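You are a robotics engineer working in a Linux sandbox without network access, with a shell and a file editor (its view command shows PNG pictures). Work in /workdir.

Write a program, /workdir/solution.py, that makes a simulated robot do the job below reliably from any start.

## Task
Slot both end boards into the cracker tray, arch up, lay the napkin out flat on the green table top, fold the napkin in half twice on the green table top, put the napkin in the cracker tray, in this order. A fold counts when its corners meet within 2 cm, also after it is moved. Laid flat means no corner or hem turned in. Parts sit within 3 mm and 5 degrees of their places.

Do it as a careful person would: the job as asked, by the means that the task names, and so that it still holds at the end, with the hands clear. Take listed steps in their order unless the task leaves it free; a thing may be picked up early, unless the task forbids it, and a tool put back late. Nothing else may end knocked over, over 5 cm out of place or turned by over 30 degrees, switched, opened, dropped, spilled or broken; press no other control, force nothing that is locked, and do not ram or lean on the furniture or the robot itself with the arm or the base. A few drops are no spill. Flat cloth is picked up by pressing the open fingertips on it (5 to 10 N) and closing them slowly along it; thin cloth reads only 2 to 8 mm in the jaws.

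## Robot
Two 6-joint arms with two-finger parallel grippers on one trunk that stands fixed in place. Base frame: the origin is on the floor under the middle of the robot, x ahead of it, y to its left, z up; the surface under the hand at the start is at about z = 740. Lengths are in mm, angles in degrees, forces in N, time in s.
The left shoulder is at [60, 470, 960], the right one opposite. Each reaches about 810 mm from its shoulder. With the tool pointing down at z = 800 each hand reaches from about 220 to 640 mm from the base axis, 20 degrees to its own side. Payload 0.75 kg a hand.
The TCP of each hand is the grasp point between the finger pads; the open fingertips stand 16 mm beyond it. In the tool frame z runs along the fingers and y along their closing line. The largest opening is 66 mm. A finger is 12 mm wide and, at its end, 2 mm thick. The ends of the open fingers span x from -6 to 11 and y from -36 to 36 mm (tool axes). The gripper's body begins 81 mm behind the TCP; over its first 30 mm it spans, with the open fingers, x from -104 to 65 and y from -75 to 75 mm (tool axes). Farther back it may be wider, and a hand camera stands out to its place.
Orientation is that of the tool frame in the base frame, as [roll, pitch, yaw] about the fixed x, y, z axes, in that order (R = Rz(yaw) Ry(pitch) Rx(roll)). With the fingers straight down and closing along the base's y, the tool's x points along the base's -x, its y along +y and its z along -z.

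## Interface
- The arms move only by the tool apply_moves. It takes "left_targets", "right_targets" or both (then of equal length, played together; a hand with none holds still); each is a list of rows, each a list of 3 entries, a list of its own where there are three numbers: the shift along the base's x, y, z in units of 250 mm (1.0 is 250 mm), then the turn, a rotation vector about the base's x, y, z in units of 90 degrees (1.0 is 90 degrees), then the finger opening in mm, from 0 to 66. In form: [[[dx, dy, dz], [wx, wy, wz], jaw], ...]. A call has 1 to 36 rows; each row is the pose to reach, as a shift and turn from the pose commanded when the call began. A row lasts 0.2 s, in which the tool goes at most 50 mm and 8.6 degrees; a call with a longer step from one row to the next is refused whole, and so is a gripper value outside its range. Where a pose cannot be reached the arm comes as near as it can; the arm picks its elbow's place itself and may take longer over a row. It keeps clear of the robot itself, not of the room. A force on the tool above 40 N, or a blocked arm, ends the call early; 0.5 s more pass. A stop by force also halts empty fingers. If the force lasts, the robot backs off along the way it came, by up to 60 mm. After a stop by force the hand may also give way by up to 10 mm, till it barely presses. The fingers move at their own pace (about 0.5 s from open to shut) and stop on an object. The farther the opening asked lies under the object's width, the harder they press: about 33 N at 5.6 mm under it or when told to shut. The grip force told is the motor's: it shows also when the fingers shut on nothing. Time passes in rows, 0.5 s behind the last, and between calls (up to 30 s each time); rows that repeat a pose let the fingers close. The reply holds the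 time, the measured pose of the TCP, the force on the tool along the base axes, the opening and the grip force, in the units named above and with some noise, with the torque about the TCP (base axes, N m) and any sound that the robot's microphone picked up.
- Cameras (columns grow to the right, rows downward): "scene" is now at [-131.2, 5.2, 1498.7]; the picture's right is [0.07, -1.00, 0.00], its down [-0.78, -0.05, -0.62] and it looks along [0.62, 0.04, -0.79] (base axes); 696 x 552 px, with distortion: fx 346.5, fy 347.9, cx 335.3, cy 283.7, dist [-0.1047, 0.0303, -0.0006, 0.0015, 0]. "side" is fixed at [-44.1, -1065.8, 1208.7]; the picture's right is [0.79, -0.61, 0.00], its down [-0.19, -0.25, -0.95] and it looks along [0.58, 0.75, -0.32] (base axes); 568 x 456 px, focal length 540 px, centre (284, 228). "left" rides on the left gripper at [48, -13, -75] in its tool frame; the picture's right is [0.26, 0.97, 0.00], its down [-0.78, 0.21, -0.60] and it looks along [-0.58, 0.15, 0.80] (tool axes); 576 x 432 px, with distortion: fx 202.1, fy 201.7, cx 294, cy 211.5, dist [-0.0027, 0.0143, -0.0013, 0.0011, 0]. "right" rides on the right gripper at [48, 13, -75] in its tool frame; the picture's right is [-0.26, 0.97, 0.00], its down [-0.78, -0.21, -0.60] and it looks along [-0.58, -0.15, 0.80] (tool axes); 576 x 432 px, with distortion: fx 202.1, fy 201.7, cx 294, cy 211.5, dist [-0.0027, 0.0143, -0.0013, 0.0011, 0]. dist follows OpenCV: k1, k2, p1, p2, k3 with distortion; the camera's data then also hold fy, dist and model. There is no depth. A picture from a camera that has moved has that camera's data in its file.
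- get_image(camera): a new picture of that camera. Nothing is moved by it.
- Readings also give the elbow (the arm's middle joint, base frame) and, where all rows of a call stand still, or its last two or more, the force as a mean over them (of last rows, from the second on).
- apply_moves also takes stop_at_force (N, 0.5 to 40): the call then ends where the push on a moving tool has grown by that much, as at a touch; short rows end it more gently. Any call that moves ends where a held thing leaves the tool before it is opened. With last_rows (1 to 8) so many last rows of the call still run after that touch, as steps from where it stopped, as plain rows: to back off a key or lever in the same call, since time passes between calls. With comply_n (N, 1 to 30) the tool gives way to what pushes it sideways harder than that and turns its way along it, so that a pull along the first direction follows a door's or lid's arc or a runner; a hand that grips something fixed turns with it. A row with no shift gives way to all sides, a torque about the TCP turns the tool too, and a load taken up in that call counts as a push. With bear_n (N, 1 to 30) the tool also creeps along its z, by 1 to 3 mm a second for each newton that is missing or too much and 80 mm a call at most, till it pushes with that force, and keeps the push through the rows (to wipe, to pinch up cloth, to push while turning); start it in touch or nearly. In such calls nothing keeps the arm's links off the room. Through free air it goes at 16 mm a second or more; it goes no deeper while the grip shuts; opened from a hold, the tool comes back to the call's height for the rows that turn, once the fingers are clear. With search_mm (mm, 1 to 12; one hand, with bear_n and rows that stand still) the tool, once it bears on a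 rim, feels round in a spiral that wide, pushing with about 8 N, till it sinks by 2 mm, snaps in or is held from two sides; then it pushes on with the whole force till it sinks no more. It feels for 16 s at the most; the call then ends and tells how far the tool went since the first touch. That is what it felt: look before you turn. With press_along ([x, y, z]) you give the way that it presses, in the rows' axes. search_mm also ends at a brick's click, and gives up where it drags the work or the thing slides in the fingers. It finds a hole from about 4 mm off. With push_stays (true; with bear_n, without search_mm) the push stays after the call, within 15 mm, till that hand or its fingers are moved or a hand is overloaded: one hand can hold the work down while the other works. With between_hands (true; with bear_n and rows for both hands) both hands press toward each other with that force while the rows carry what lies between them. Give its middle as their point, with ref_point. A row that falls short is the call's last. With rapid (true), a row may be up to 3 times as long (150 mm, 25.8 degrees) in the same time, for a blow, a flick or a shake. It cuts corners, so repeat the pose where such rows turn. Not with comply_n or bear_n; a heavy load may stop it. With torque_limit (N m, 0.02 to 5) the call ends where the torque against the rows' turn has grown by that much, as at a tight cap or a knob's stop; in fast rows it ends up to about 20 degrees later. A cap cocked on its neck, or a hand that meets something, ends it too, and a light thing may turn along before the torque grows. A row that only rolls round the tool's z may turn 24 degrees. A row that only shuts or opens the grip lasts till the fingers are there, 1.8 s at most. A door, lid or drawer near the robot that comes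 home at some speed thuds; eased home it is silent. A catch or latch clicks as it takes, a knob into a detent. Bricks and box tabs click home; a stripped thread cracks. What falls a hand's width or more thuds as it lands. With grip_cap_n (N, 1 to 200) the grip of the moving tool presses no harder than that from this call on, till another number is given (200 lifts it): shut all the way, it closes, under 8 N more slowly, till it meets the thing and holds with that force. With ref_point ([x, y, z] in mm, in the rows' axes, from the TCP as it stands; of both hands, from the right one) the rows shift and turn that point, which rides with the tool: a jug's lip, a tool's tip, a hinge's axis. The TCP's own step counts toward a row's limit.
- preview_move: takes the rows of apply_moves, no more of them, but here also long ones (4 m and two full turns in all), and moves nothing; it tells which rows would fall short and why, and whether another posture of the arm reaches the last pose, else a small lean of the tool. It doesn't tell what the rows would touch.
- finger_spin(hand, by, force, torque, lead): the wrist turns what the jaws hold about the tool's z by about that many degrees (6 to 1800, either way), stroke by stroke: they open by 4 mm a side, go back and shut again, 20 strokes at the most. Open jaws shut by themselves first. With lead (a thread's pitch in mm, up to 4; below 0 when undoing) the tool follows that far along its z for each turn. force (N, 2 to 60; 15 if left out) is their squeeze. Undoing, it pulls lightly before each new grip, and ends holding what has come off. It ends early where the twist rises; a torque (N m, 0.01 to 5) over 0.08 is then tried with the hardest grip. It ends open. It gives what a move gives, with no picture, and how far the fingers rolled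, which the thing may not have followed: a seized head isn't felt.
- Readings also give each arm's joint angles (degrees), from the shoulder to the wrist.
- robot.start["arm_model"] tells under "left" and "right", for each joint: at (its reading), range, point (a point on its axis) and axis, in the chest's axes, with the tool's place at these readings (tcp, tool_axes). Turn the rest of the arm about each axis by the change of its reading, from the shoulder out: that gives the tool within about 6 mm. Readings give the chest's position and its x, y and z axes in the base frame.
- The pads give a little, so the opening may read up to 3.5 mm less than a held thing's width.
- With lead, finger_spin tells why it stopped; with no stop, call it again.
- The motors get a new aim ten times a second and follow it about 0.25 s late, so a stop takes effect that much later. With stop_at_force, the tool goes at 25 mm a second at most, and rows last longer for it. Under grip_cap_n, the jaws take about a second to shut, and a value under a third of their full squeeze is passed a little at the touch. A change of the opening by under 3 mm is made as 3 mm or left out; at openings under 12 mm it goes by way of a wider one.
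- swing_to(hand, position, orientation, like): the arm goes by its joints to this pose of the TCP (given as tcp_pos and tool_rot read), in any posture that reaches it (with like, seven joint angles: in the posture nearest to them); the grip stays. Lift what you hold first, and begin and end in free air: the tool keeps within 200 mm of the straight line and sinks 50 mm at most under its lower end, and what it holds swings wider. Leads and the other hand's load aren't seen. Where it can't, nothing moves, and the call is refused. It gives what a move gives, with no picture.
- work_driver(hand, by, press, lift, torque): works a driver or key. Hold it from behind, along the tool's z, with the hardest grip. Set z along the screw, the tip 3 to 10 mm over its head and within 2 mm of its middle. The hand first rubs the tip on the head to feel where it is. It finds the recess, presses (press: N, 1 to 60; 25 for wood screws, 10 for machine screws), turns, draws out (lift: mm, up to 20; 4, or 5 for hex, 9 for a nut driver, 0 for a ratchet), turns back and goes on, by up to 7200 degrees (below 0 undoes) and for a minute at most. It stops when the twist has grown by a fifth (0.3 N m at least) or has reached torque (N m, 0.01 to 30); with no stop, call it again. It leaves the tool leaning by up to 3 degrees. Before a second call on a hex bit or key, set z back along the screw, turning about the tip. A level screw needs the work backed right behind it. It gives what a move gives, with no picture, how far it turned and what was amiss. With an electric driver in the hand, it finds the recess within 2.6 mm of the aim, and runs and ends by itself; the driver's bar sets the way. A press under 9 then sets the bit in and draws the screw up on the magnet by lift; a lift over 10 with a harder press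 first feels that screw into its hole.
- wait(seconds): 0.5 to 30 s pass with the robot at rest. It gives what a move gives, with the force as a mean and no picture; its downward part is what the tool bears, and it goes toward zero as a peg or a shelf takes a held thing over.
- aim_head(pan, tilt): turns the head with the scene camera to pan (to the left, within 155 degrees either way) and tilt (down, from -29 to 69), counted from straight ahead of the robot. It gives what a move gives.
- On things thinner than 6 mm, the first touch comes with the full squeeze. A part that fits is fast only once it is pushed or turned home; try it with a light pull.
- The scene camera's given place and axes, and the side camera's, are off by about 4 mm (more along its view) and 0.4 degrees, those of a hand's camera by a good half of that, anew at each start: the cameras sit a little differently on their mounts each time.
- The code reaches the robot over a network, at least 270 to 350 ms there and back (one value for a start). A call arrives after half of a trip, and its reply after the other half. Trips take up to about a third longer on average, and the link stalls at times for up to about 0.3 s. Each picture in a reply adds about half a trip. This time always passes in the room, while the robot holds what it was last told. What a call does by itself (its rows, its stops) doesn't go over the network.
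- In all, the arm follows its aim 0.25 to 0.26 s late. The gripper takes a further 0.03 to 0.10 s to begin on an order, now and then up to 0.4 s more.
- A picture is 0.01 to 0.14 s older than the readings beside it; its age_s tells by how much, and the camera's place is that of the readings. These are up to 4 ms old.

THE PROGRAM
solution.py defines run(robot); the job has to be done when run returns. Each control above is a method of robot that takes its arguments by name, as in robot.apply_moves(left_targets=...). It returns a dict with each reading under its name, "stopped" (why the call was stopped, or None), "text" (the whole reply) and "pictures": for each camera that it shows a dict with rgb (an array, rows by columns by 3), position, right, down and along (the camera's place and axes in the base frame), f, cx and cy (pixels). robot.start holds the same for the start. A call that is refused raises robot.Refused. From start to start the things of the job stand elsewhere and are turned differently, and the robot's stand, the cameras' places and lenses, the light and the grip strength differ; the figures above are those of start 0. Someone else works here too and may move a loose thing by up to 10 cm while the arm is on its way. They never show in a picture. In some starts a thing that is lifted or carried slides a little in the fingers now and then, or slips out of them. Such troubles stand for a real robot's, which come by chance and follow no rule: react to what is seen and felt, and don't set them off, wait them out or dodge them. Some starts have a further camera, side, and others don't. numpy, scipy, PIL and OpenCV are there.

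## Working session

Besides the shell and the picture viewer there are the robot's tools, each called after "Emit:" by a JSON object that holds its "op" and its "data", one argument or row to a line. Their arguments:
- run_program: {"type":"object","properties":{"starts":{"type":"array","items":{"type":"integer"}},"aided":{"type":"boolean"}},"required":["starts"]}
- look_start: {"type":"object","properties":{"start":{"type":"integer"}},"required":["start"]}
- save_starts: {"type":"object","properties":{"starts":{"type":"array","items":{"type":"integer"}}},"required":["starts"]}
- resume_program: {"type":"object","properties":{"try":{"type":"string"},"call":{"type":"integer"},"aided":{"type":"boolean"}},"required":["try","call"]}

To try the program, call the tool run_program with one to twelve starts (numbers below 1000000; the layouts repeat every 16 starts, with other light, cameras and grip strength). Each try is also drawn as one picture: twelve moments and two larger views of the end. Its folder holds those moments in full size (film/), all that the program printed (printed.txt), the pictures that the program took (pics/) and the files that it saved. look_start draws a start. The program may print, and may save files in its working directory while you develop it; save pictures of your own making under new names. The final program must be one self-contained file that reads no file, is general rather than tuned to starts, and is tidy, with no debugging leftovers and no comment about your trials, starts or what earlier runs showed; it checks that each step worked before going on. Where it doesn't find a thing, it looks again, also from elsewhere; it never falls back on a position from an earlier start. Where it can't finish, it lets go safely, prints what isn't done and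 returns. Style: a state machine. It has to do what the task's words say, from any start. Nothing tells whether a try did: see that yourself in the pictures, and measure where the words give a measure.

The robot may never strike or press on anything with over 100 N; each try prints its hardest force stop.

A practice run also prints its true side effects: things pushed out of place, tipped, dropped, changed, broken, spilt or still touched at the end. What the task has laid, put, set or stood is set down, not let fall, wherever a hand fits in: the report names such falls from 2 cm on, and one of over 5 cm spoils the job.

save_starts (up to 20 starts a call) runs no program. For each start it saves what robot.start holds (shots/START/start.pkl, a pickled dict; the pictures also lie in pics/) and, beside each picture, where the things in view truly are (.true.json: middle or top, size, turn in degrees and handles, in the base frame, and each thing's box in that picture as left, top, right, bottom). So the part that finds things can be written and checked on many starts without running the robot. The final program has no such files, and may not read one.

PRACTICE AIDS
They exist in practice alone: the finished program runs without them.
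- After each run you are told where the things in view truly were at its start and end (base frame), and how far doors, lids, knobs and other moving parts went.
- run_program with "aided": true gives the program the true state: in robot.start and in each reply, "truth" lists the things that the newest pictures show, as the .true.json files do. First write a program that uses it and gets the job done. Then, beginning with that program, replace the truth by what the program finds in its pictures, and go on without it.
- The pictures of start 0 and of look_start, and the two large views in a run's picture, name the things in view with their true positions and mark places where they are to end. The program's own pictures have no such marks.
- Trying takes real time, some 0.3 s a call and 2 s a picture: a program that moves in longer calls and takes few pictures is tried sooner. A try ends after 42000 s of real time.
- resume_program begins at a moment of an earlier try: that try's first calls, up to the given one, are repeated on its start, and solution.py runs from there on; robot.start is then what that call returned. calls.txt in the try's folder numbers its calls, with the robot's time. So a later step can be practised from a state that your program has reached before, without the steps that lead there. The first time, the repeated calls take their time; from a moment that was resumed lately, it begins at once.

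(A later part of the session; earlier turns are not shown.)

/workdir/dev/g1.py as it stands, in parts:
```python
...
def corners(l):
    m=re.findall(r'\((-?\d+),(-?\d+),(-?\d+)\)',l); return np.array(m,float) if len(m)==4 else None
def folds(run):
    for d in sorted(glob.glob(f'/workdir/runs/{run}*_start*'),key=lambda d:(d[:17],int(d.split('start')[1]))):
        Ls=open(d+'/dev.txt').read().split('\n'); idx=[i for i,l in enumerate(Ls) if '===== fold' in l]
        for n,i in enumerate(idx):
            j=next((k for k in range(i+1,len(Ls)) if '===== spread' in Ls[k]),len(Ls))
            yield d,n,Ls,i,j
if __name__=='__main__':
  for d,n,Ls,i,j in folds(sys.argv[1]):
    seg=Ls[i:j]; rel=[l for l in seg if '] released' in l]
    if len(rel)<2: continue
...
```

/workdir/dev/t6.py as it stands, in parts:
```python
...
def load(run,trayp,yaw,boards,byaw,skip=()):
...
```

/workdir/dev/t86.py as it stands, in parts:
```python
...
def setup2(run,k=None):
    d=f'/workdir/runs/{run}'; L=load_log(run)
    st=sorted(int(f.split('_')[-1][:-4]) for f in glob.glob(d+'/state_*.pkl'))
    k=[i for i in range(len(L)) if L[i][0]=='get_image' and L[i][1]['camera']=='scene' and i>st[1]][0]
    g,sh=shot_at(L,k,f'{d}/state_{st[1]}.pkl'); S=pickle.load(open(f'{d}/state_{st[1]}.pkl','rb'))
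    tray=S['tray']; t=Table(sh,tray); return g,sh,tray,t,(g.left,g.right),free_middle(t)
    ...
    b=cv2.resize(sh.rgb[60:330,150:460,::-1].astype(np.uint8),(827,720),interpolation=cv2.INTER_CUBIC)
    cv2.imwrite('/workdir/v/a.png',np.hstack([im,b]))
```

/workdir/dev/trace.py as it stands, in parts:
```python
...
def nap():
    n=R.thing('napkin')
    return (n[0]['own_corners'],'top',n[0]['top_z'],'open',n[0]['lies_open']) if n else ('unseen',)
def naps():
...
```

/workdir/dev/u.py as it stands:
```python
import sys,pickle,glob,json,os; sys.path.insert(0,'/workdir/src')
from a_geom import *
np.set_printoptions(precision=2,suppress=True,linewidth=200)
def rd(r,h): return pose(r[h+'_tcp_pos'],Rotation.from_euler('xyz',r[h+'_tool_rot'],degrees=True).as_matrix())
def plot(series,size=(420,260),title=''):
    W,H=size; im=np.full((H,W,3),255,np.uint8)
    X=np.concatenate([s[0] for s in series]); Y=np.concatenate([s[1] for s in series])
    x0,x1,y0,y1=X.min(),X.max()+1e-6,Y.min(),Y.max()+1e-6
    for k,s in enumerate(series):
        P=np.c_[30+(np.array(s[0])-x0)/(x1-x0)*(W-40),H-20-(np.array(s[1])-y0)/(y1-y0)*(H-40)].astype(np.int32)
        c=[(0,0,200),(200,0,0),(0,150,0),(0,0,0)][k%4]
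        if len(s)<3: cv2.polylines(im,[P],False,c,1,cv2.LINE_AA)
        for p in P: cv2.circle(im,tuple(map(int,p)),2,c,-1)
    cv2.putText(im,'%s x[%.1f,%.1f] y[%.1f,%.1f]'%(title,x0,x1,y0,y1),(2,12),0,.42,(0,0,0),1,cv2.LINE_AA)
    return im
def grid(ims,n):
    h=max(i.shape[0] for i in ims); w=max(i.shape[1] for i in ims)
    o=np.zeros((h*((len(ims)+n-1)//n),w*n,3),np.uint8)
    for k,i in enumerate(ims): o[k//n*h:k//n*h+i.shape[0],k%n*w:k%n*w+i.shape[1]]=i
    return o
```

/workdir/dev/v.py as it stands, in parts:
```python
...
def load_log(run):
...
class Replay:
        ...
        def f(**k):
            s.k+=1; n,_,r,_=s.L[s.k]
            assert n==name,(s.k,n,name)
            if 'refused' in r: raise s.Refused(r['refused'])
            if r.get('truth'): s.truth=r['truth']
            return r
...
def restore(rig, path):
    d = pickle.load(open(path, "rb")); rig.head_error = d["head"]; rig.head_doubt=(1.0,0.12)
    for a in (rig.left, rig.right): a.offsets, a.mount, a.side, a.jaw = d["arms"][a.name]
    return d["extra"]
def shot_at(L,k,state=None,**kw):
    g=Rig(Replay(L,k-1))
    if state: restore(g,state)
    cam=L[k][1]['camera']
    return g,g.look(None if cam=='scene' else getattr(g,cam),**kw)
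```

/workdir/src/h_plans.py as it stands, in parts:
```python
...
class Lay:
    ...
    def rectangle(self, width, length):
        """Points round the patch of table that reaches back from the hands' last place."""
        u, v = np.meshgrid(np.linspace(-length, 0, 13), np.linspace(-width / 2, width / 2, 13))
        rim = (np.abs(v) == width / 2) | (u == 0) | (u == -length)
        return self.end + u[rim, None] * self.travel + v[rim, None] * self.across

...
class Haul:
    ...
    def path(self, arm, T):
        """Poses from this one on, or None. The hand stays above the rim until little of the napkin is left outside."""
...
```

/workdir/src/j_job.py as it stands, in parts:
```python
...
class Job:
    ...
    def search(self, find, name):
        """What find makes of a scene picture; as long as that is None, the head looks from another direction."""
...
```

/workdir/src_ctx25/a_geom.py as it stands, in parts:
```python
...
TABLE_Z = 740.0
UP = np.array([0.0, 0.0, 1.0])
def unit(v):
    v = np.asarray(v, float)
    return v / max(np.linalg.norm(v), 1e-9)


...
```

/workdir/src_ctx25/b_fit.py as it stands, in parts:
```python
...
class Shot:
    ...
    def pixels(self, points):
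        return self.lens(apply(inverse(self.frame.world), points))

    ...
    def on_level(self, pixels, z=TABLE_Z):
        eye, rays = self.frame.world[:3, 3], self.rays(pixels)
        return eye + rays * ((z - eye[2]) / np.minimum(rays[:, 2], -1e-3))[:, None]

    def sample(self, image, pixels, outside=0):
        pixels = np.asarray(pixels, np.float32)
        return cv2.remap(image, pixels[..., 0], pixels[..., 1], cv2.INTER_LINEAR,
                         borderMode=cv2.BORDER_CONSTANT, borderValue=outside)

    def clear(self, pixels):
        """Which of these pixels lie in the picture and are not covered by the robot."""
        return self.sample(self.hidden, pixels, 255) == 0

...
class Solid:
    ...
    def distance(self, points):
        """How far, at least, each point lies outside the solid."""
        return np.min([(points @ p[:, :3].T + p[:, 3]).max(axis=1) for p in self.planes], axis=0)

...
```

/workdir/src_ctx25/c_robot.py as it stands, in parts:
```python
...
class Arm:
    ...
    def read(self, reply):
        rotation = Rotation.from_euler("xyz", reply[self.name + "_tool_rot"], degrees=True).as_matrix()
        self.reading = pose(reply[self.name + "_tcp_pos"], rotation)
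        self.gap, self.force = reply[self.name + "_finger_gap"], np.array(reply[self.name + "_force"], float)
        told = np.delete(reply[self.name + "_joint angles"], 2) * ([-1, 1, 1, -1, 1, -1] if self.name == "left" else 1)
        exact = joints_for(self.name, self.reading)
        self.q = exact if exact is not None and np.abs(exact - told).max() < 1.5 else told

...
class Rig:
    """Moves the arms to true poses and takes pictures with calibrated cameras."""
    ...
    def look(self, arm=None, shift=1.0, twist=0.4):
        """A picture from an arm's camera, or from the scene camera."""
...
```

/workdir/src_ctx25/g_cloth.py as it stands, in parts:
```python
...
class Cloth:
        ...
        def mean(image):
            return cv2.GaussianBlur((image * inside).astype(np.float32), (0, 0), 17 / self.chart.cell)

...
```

```bash
cd /workdir/dev && cat > g2.py <<'EOF'
# collect all 'sight' moments of a run: rectified crop + truth -> sights_RUN.pkl
from v import *
from g1 import corners
import multiprocessing as mp
def collect(d):
    Ls=open(d+'/dev.txt').read().split('\n'); L=load_log(d); out=[]
    st=sorted(int(f.split('_')[-1][:-4]) for f in glob.glob(d+'/state_*.pkl') if os.path.getsize(f)>500)
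    good=[]
    for s in st:
        try: pickle.load(open(f'{d}/state_{s}.pkl','rb')); good.append(s)
        except Exception: pass
    state=None; n=-1
    for l in Ls:
        if '=====' in l: state=l.split()[-1]; n+=state=='fold'
        if '] sight' in l:
            k=int(l.split()[0][1:]); g=Rig(Replay(L,k-1)); restore(g,f'{d}/state_{good[-1]}.pkl'); shot=g.look(g.right)
            C=np.array([t for t in L[k][2]['truth'] if t['name']=='napkin'][0]['own_corners']); mid=np.array([t for t in L[k][2]['truth'] if t['name']=='napkin'][0]['centre'])
            m=re.search(r'sight \[\s*(\S+)\s+(\S+)\s*\] spread (\d+)',l); c=np.array([float(m.group(1)),float(m.group(2)),TABLE_Z+2+8*(state=='tidy')])
            out.append(dict(name='%s.%d@%d'%(d.split('start')[1],n,k),dir=d,k=k,state=state,st=good[-1],C=C,c=c,o=unit((c-mid)*[1,1,0]),seen=int(m.group(3)),true=spatial.distance.pdist(C).max()))
    return out
_L={}
def shot_of(s):
    if s['dir'] not in _L: _L.clear(); _L[s['dir']]=load_log(s['dir'])
    g=Rig(Replay(_L[s['dir']],s['k']-1)); restore(g,f"{s['dir']}/state_{s['st']}.pkl"); return g.look(g.right)
def crop(s,shot,res=0.4,a=(-95,25),b=60,mark=True):
    ahead,aside=np.meshgrid(np.arange(a[1],a[0],-res),np.arange(b,-b,-res),indexing='ij'); o=s['o']; w=np.cross(UP,o)
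    P=s['c']+ahead[...,None]*o+aside[...,None]*w; px=shot.pixels(P.reshape(-1,3)).reshape(*ahead.shape,2).astype(np.float32)
    im=cv2.remap(shot.rgb[:,:,::-1].astype(np.uint8),px[...,0],px[...,1],cv2.INTER_CUBIC)
    if mark:
        for c in s['C']:
            q=shot.on_level(shot.pixels([c]),s['c'][2])[0]-s['c']; cv2.circle(im,(int((b-q@w)/res),int((a[1]-q@o)/res)),3,(255,0,255),-1)
        cv2.putText(im,'%s %d/%d'%(s['name'],s['seen'],s['true']),(3,14),0,0.45,(255,255,255),1)
    return im
def montage(ims,n=5):
    ims=ims+[ims[0]*0]*(-len(ims)%n); cv2.imwrite('/workdir/v/a.png',np.vstack([np.hstack(ims[i:i+n]) for i in range(0,len(ims),n)]))
if __name__=='__main__':
    run=sys.argv[1]
    with mp.Pool(2) as p: S=sum(p.map(collect,sorted(glob.glob(f'/workdir/runs/{run}_start*'))),[])
    pickle.dump(S,open(f'sights_{run}.pkl','wb')); print(len(S))
    B=[s for s in S if s['true']-s['seen']>12]; print(len(B))
    montage([crop(s,shot_of(s)) for s in B[:20]])
EOF
python3 g2.py 094
```

```text
multiprocessing.pool.RemoteTraceback: 
"""
Traceback (most recent call last):
  File "/workdir/dev/g2.py", line 16, in collect
    k=int(l.split()[0][1:]); g=Rig(Replay(L,k-1)); restore(g,f'{d}/state_{good[-1]}.pkl'); shot=g.look(g.right)
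                                                                                                ~~~~~~^^^^^^^^^
  File "/workdir/src/c_robot.py", line 170, in look
    picture = self.call("get_image", camera=name)["pictures"][name]
              ~~~~~~~~~~~~~~~~~~~~~~~~~~~~~~~~~~~~~~~~~~~~~~~^^^^^^
KeyError: 'right'
"""

The above exception was the direct cause of the following exception:

Traceback (most recent call last):
  File "/workdir/dev/g2.py", line 38, in <module>
    with mp.Pool(2) as p: S=sum(p.map(collect,sorted(glob.glob(f'/workdir/runs/{run}_start*'))),[])
                                ~~~~~^^^^^^^^^^^^^^^^^^^^^^^^^^^^^^^^^^^^^^^^^^^^^^^^^^^^^^^^^^
KeyError: 'right'
```

View /workdir/v/a.png

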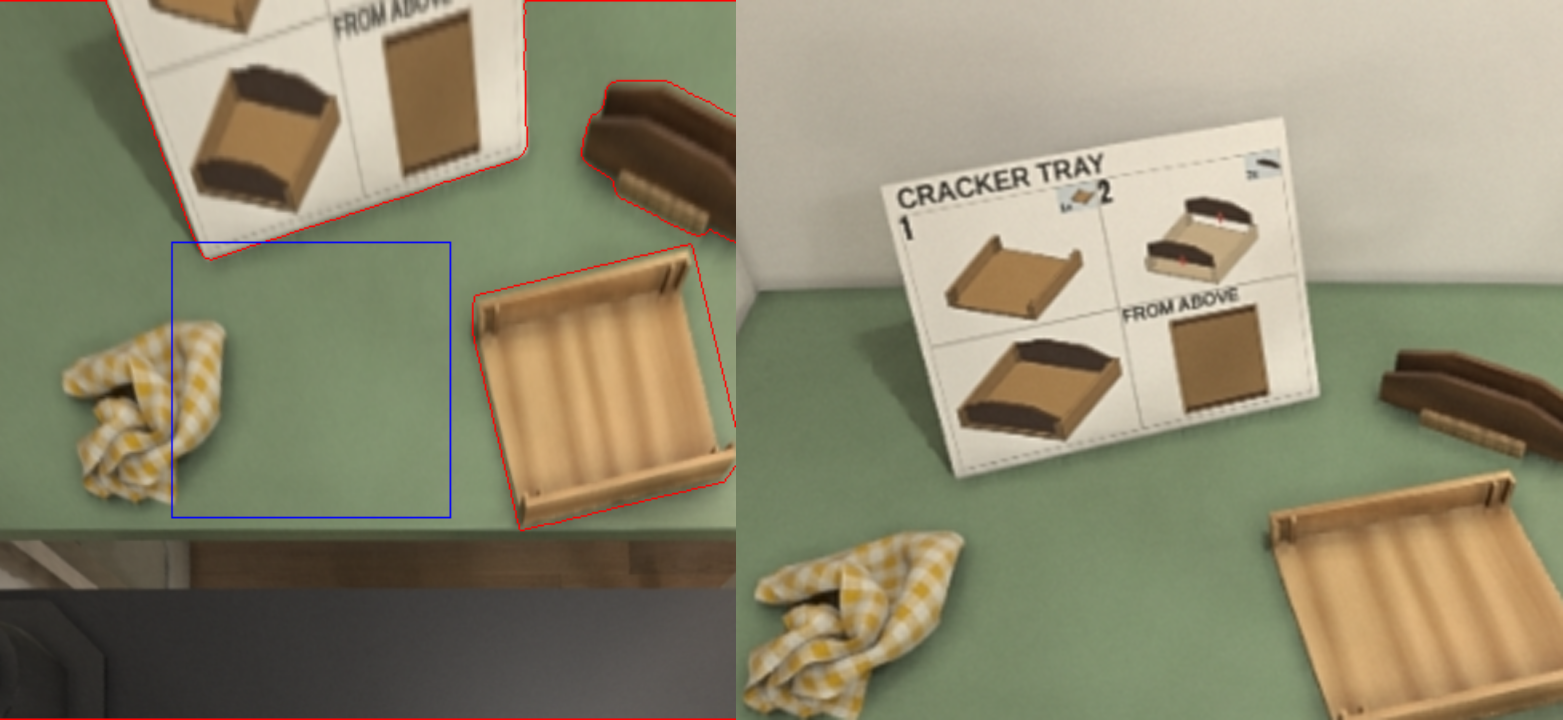

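```bash
cd /workdir/dev && sed -i "s/shot=g.look(g.right)/shot=None/; s/return g.look(g.right)/return g.look(getattr(g,_L[s['dir']][s['k']][1]['camera']))/" g2.py && python3 g2.py 094
```

```text
85
28
```

View /workdir/v/a.png

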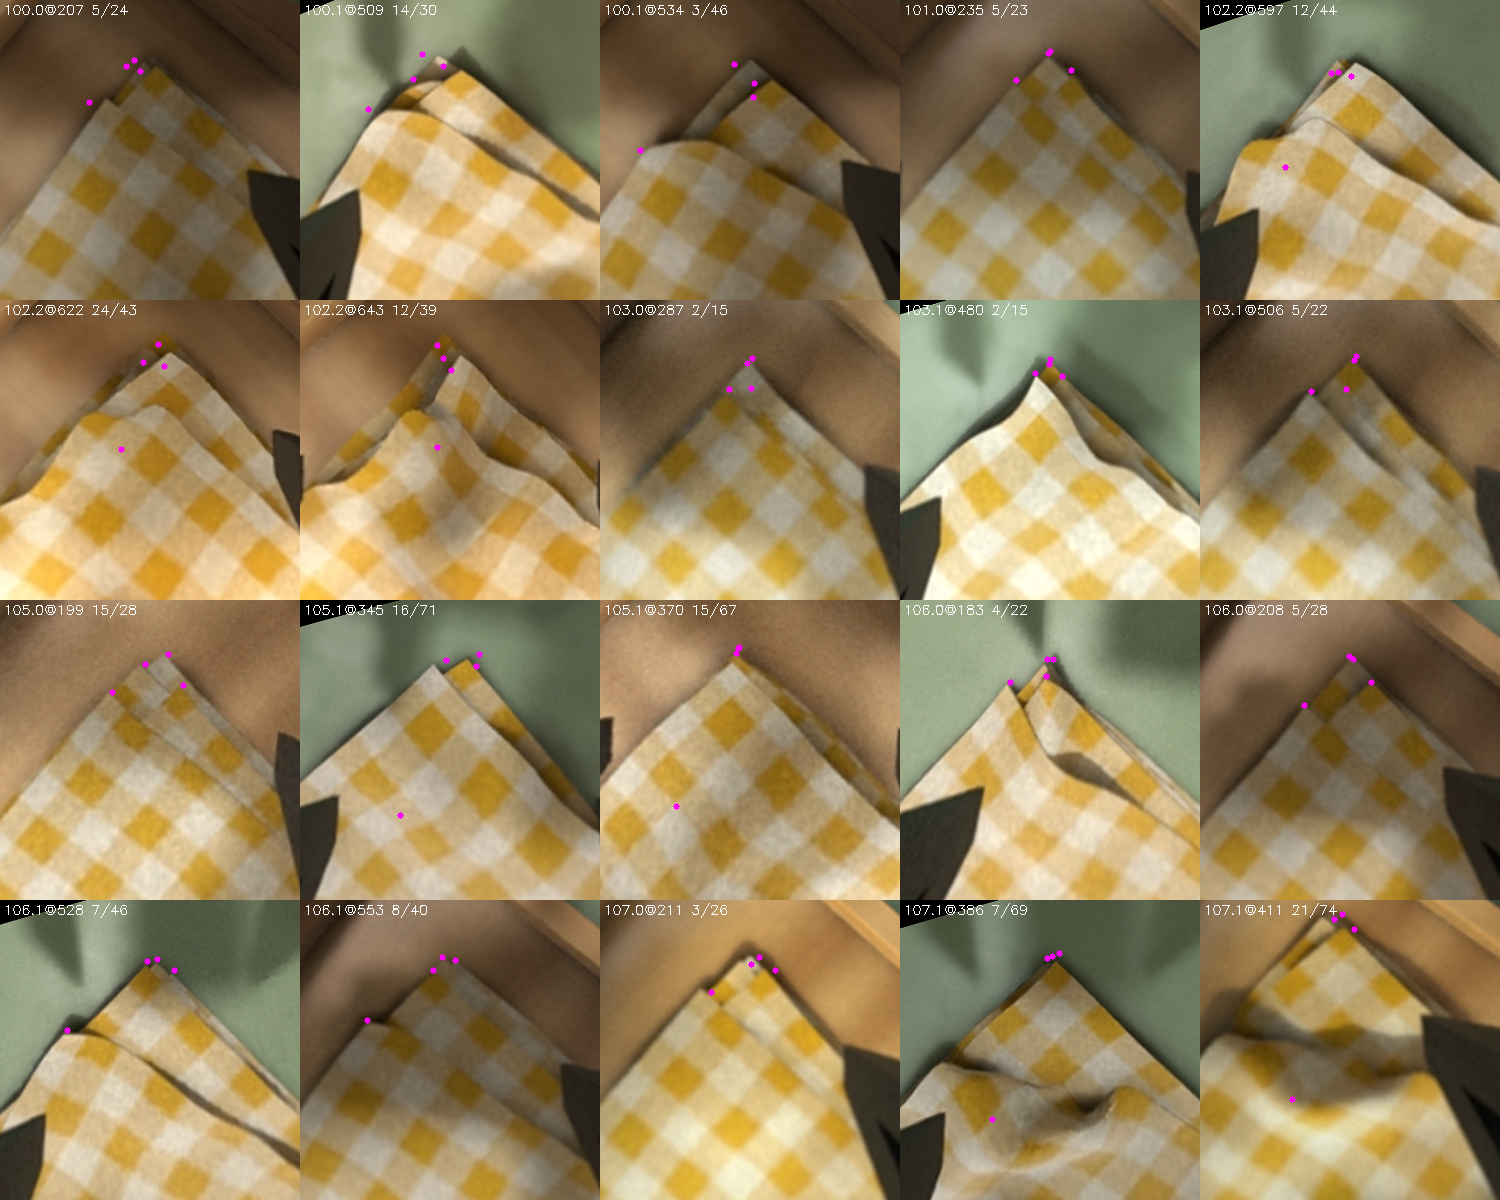

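```bash
cd /workdir/dev && cat > g3.py <<'EOF'
# offsets of layers in the napkin's own frame (lateral ccw, radial) at each stage, relative to the bottom layer
from g1 import *
import pickle,math
def table(run):
  for d,n,Ls,i,j in folds(run):
    seg=Ls[i:j]; rel=[l for l in seg if '] released' in l]
    if len(rel)<2: continue
    L=pickle.load(open(d+'/log.pkl','rb'))
    flat=corners([l for l in Ls[:i] if 'VIEW' in l][-1]); A=corners(rel[0]); st=np.argsort(A[:,1]); S,M=st[:2],st[2:]
    far=flat[:,0]>flat[:,0].mean(); T,B=(S if far[S[0]] else S[::-1]); I,O=(M if far[M[0]] else M[::-1])
    out='%s.%d o%+3.0f '%(d.split('start')[1].rjust(3),n,(A[B]-A[T]+A[O]-A[I])[1]/2); last=None; sight=0
    for l in seg[seg.index(rel[1]):]:
        if not('VIEW' in l or '] sight' in l): continue
        k=int(l.split()[0][1:]); t=[t for t in L[k][2]['truth'] if t['name']=='napkin'][0]; C=np.array(t['own_corners']); r=(C[[B,T]].mean(0)-t['centre'])[:2]; r/=np.linalg.norm(r); w=np.array([-r[1],r[0]])
        a=math.degrees(math.atan2(r[1],r[0])); D=(C-C[B])[:,:2]
        s=' '.join('%3.0f,%-3.0f'%(D[q]@w,D[q]@r) for q in (T,I,O))
        if 'VIEW' in l and (last is None or abs((a-last+180)%360-180)>12 or 'stowed True' in l):
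            out+='|%s %s'%('TRAY' if 'stowed True' in l else '' if last is None else '%+4.0f'%((a-last+180)%360-180),s)
        elif 'VIEW' in l: out+='|G %s'%s
        last=a
    print(out)
if __name__=='__main__': table(sys.argv[1])
EOF
python3 g3.py 094
```

```text
 96.0 o +3 |   2,8    -6,0    15,-1 | +97   1,8    -5,0    18,-2 | +37   2,8    -5,0    19,-2 |G   2,8    -5,0    19,-2 |TRAY  -2,2    -9,-3    8,-6 
 96.1 o -2 |   2,-1   -7,-1   17,-10|+103   2,-0   -7,-1   30,-9 | +33   2,-1   -7,-2   29,-9 |G   2,2    -5,-3   14,-4 |TRAY   1,-0   -8,-6   12,-13
 98.0 o -5 |   4,-0   -8,0    13,-11| +60   4,-0   -8,0    26,-13| +57   4,-0   -9,0    35,-18|G   2,-0   -5,1    17,-12|TRAY   2,0    -7,-1   20,-14
 98.1 o -6 |   5,2    -8,2    22,-11| +66   5,2    -7,2    23,-11| +59   5,1    -7,1    31,-16|G   5,1    -7,1    31,-16|TRAY   4,-1   -0,-5   39,-23
 99.0 o-11 |  13,-5   11,-9   35,-17|+105  13,-4   11,-9   51,-19|G   1,-2   -1,-6   10,-3 |TRAY   3,-2   -6,-7   13,-14
 99.1 o -2 |   1,-0   -8,0    19,-8 | +79   1,1    -8,-0   26,-9 | +35   1,1    -5,1    30,-9 |G   4,1     0,1    10,2  |TRAY  -0,-1   -5,-5    8,-8 
100.0 o -4 |   3,0   -14,1    16,-6 | +68   2,-0  -13,1    21,-6 | +58   3,-0  -12,1    25,-7 |G   2,-0   -2,1    10,-2 |TRAY   4,-2   -2,-4   19,-15
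100.1 o-11 |   4,-5   -8,-1   13,-13| +72   3,-5   -8,-2   18,-11| +54   4,-5   -7,-1   21,-12|G   4,-5   -7,-1   21,-12|TRAY  -7,-11  -8,-5   34,-27
101.0 o -8 |  13,3    -3,5    24,-5 | +88  12,3    -3,5    40,-7 | +36  13,2    -0,4    43,-13|G   2,4    -5,0    12,-0 |TRAY   1,-1   -8,-7   14,-12
101.1 o +6 |  -1,8    -0,-1   13,4  |+108   0,7     1,-2   19,3  |G   2,7     1,-2   11,6  |TRAY  -2,5    -6,-5    8,-0 
102.0 o+11 |  -9,8     8,-1   16,7  |+137  -9,7     8,-1   15,7  |G  -2,4     7,-1    8,6  |TRAY  -4,3     4,-3    6,-3 
102.1 o -6 |   6,-3   -8,4    27,-15|+108   6,-2   -7,4    32,-13
102.2 o -2 |   2,-1   -6,0    21,-36|+130   3,-0   -5,1    22,-34|G   3,-0   -5,1    22,-34|TRAY   6,-7   -2,-7   14,-41
103.0 o +6 |  -2,7     2,-3   22,0  | +68  -2,7     1,-3   30,-5 | +71  -1,6     3,-2   29,-4 |G  -3,0     1,-3    8,1  |TRAY  -2,2    -1,-10   7,-10
103.1 o +2 |  -3,1    -4,-3    8,3  |+111  -3,1    -4,-2   15,3  | +20  -3,1    -4,-2   15,3  |G  -1,2    -5,-4    6,1  |TRAY  -1,2     3,-11  16,-12
104.0 o -2 |   3,1    -4,2    13,-6 | +86   4,2    -3,2    16,-7 | +50   3,1    -3,1    15,-5 |G   2,1    -6,0     0,-4 |TRAY   1,-2   -8,-6   -2,-13
104.1 o +4 |   5,3     0,-6   21,-5 | +73   5,4    -0,-7   33,-9 | +59   5,4     0,-7   34,-9 |G   4,4    -2,-2    7,-7 |TRAY  -3,3   -10,-6    7,-2 
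105.0 o -9 |   8,-2  -19,8    14,3  | +67   7,-1  -19,7    18,2  | +51   7,-2  -20,7    18,3  |G   8,-2   -8,7     1,8  |TRAY   9,-4   -6,-12  21,-15
105.1 o +5 |   0,6    23,-62  13,0  |+103  -0,5    25,-63  11,1  | +37  -0,5    24,-62  12,1  |G  -0,5    24,-62  12,1  |TRAY   0,0    27,-62   1,-2 
106.0 o -3 |   5,0     0,1    29,-13| +71   4,1    -0,1    31,-12| +38   5,1     0,1    36,-14|G   2,0     0,0    17,-9 |TRAY   2,1    -7,-8   19,-18
106.1 o -3 |   6,4    10,4    26,-11| +66   6,4    10,3    29,-10| +42   7,4    11,3    41,-22|G   7,4    11,3    41,-22|TRAY   5,1     9,-4   34,-22
107.0 o -6 |   5,-4  -13,2    18,-7 | +89   5,-4  -12,1    22,-8 | +37   5,-4  -11,1    22,-8 |G   2,-1   -6,-0   10,-5 |TRAY   3,-3   -6,-5   19,-15
107.1 o -5 |   1,-0   -3,2    26,-63| +75   2,0    -3,1    24,-62| +30   2,-0   -3,2    24,-63|G   2,-0   -3,2    24,-63|TRAY   3,-1   -5,-6   23,-71
```

```bash
cd /workdir/dev; cat > g4.py <<'EOF'
from g2 import *
from g1 import folds
ims=[];prof=[]
for d,n,Ls,i,j in list(folds('094')):
    if n: continue
    k=int([l for l in Ls[:i] if 'VIEW' in l][-1].split()[0][1:]); L=load_log(d); g,sh=shot_at(L,k,f'{d}/state_{k}.pkl')
    C=np.array([t for t in L[k][2]['truth'] if t['name']=='napkin'][0]['own_corners'])
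    u,v=np.meshgrid(np.arange(-20,360,1.)/340,np.arange(-20,360,1.)/340,indexing='ij')
    P=((1-u)*(1-v))[...,None]*C[0]+(u*(1-v))[...,None]*C[1]+(u*v)[...,None]*C[2]+((1-u)*v)[...,None]*C[3]
    px=sh.pixels(P.reshape(-1,3)).reshape(*u.shape,2).astype(np.float32); im=cv2.remap(sh.rgb[:,:,::-1].astype(np.uint8),px[...,0],px[...,1],cv2.INTER_CUBIC)
    y=sh.sample(sh.yellow,px)[35:-35,35:-35]; res=[]
    for ax in (1,0):
        p=y.mean(ax); p=p-p.mean(); x=np.arange(len(p))+15.
        best=max((abs((p*np.exp(-2j*np.pi*x/T)).sum()),T,-np.angle((p*np.exp(-2j*np.pi*x/T)).sum())/2/np.pi*T%T) for T in np.arange(27,33,.05)); res.append('T %.2f first yellow centre %.1f last %.1f'%(best[1],best[2],(340-best[2])%best[1]))
    print(d[-3:],np.linalg.norm(C-np.roll(C,1,0),axis=1).round(),res); cv2.rectangle(im,(20,20),(360,360),(255,0,255),1); ims.append(im)
montage(ims[:4],4)
EOF
python3 g4.py
```

```text
t96 [342. 336. 344. 334.] ['T 29.35 first yellow centre 7.0 last 10.2', 'T 29.50 first yellow centre 3.2 last 12.3']
t98 [344. 344. 343. 343.] ['T 29.45 first yellow centre 23.5 last 22.0', 'T 29.30 first yellow centre 8.2 last 9.5']
t99 [345. 347. 345. 345.] ['T 29.30 first yellow centre 27.0 last 20.0', 'T 29.15 first yellow centre 6.5 last 12.8']
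100 [344. 341. 341. 345.] ['T 29.50 first yellow centre 25.1 last 19.9', 'T 29.05 first yellow centre 6.9 last 13.6']
101 [337. 347. 341. 344.] ['T 29.00 first yellow centre 5.8 last 15.2', 'T 29.25 first yellow centre 4.1 last 14.1']
102 [347. 340. 347. 338.] ['T 29.60 first yellow centre 2.3 last 12.1', 'T 29.10 first yellow centre 0.3 last 19.6']
103 [345. 339. 339. 343.] ['T 29.20 first yellow centre 5.5 last 13.3', 'T 29.35 first yellow centre 25.8 last 20.7']
104 [346. 340. 344. 345.] ['T 29.45 first yellow centre 27.5 last 18.0', 'T 28.95 first yellow centre 3.1 last 18.4']
105 [344. 346. 340. 341.] ['T 29.50 first yellow centre 5.9 last 9.6', 'T 29.15 first yellow centre 5.5 last 13.9']
106 [343. 344. 343. 346.] ['T 29.30 first yellow centre 3.6 last 14.1', 'T 29.20 first yellow centre 2.2 last 16.6']
107 [342. 344. 343. 344.] ['T 29.30 first yellow centre 6.0 last 11.7', 'T 29.05 first yellow centre 6.3 last 14.2']
```

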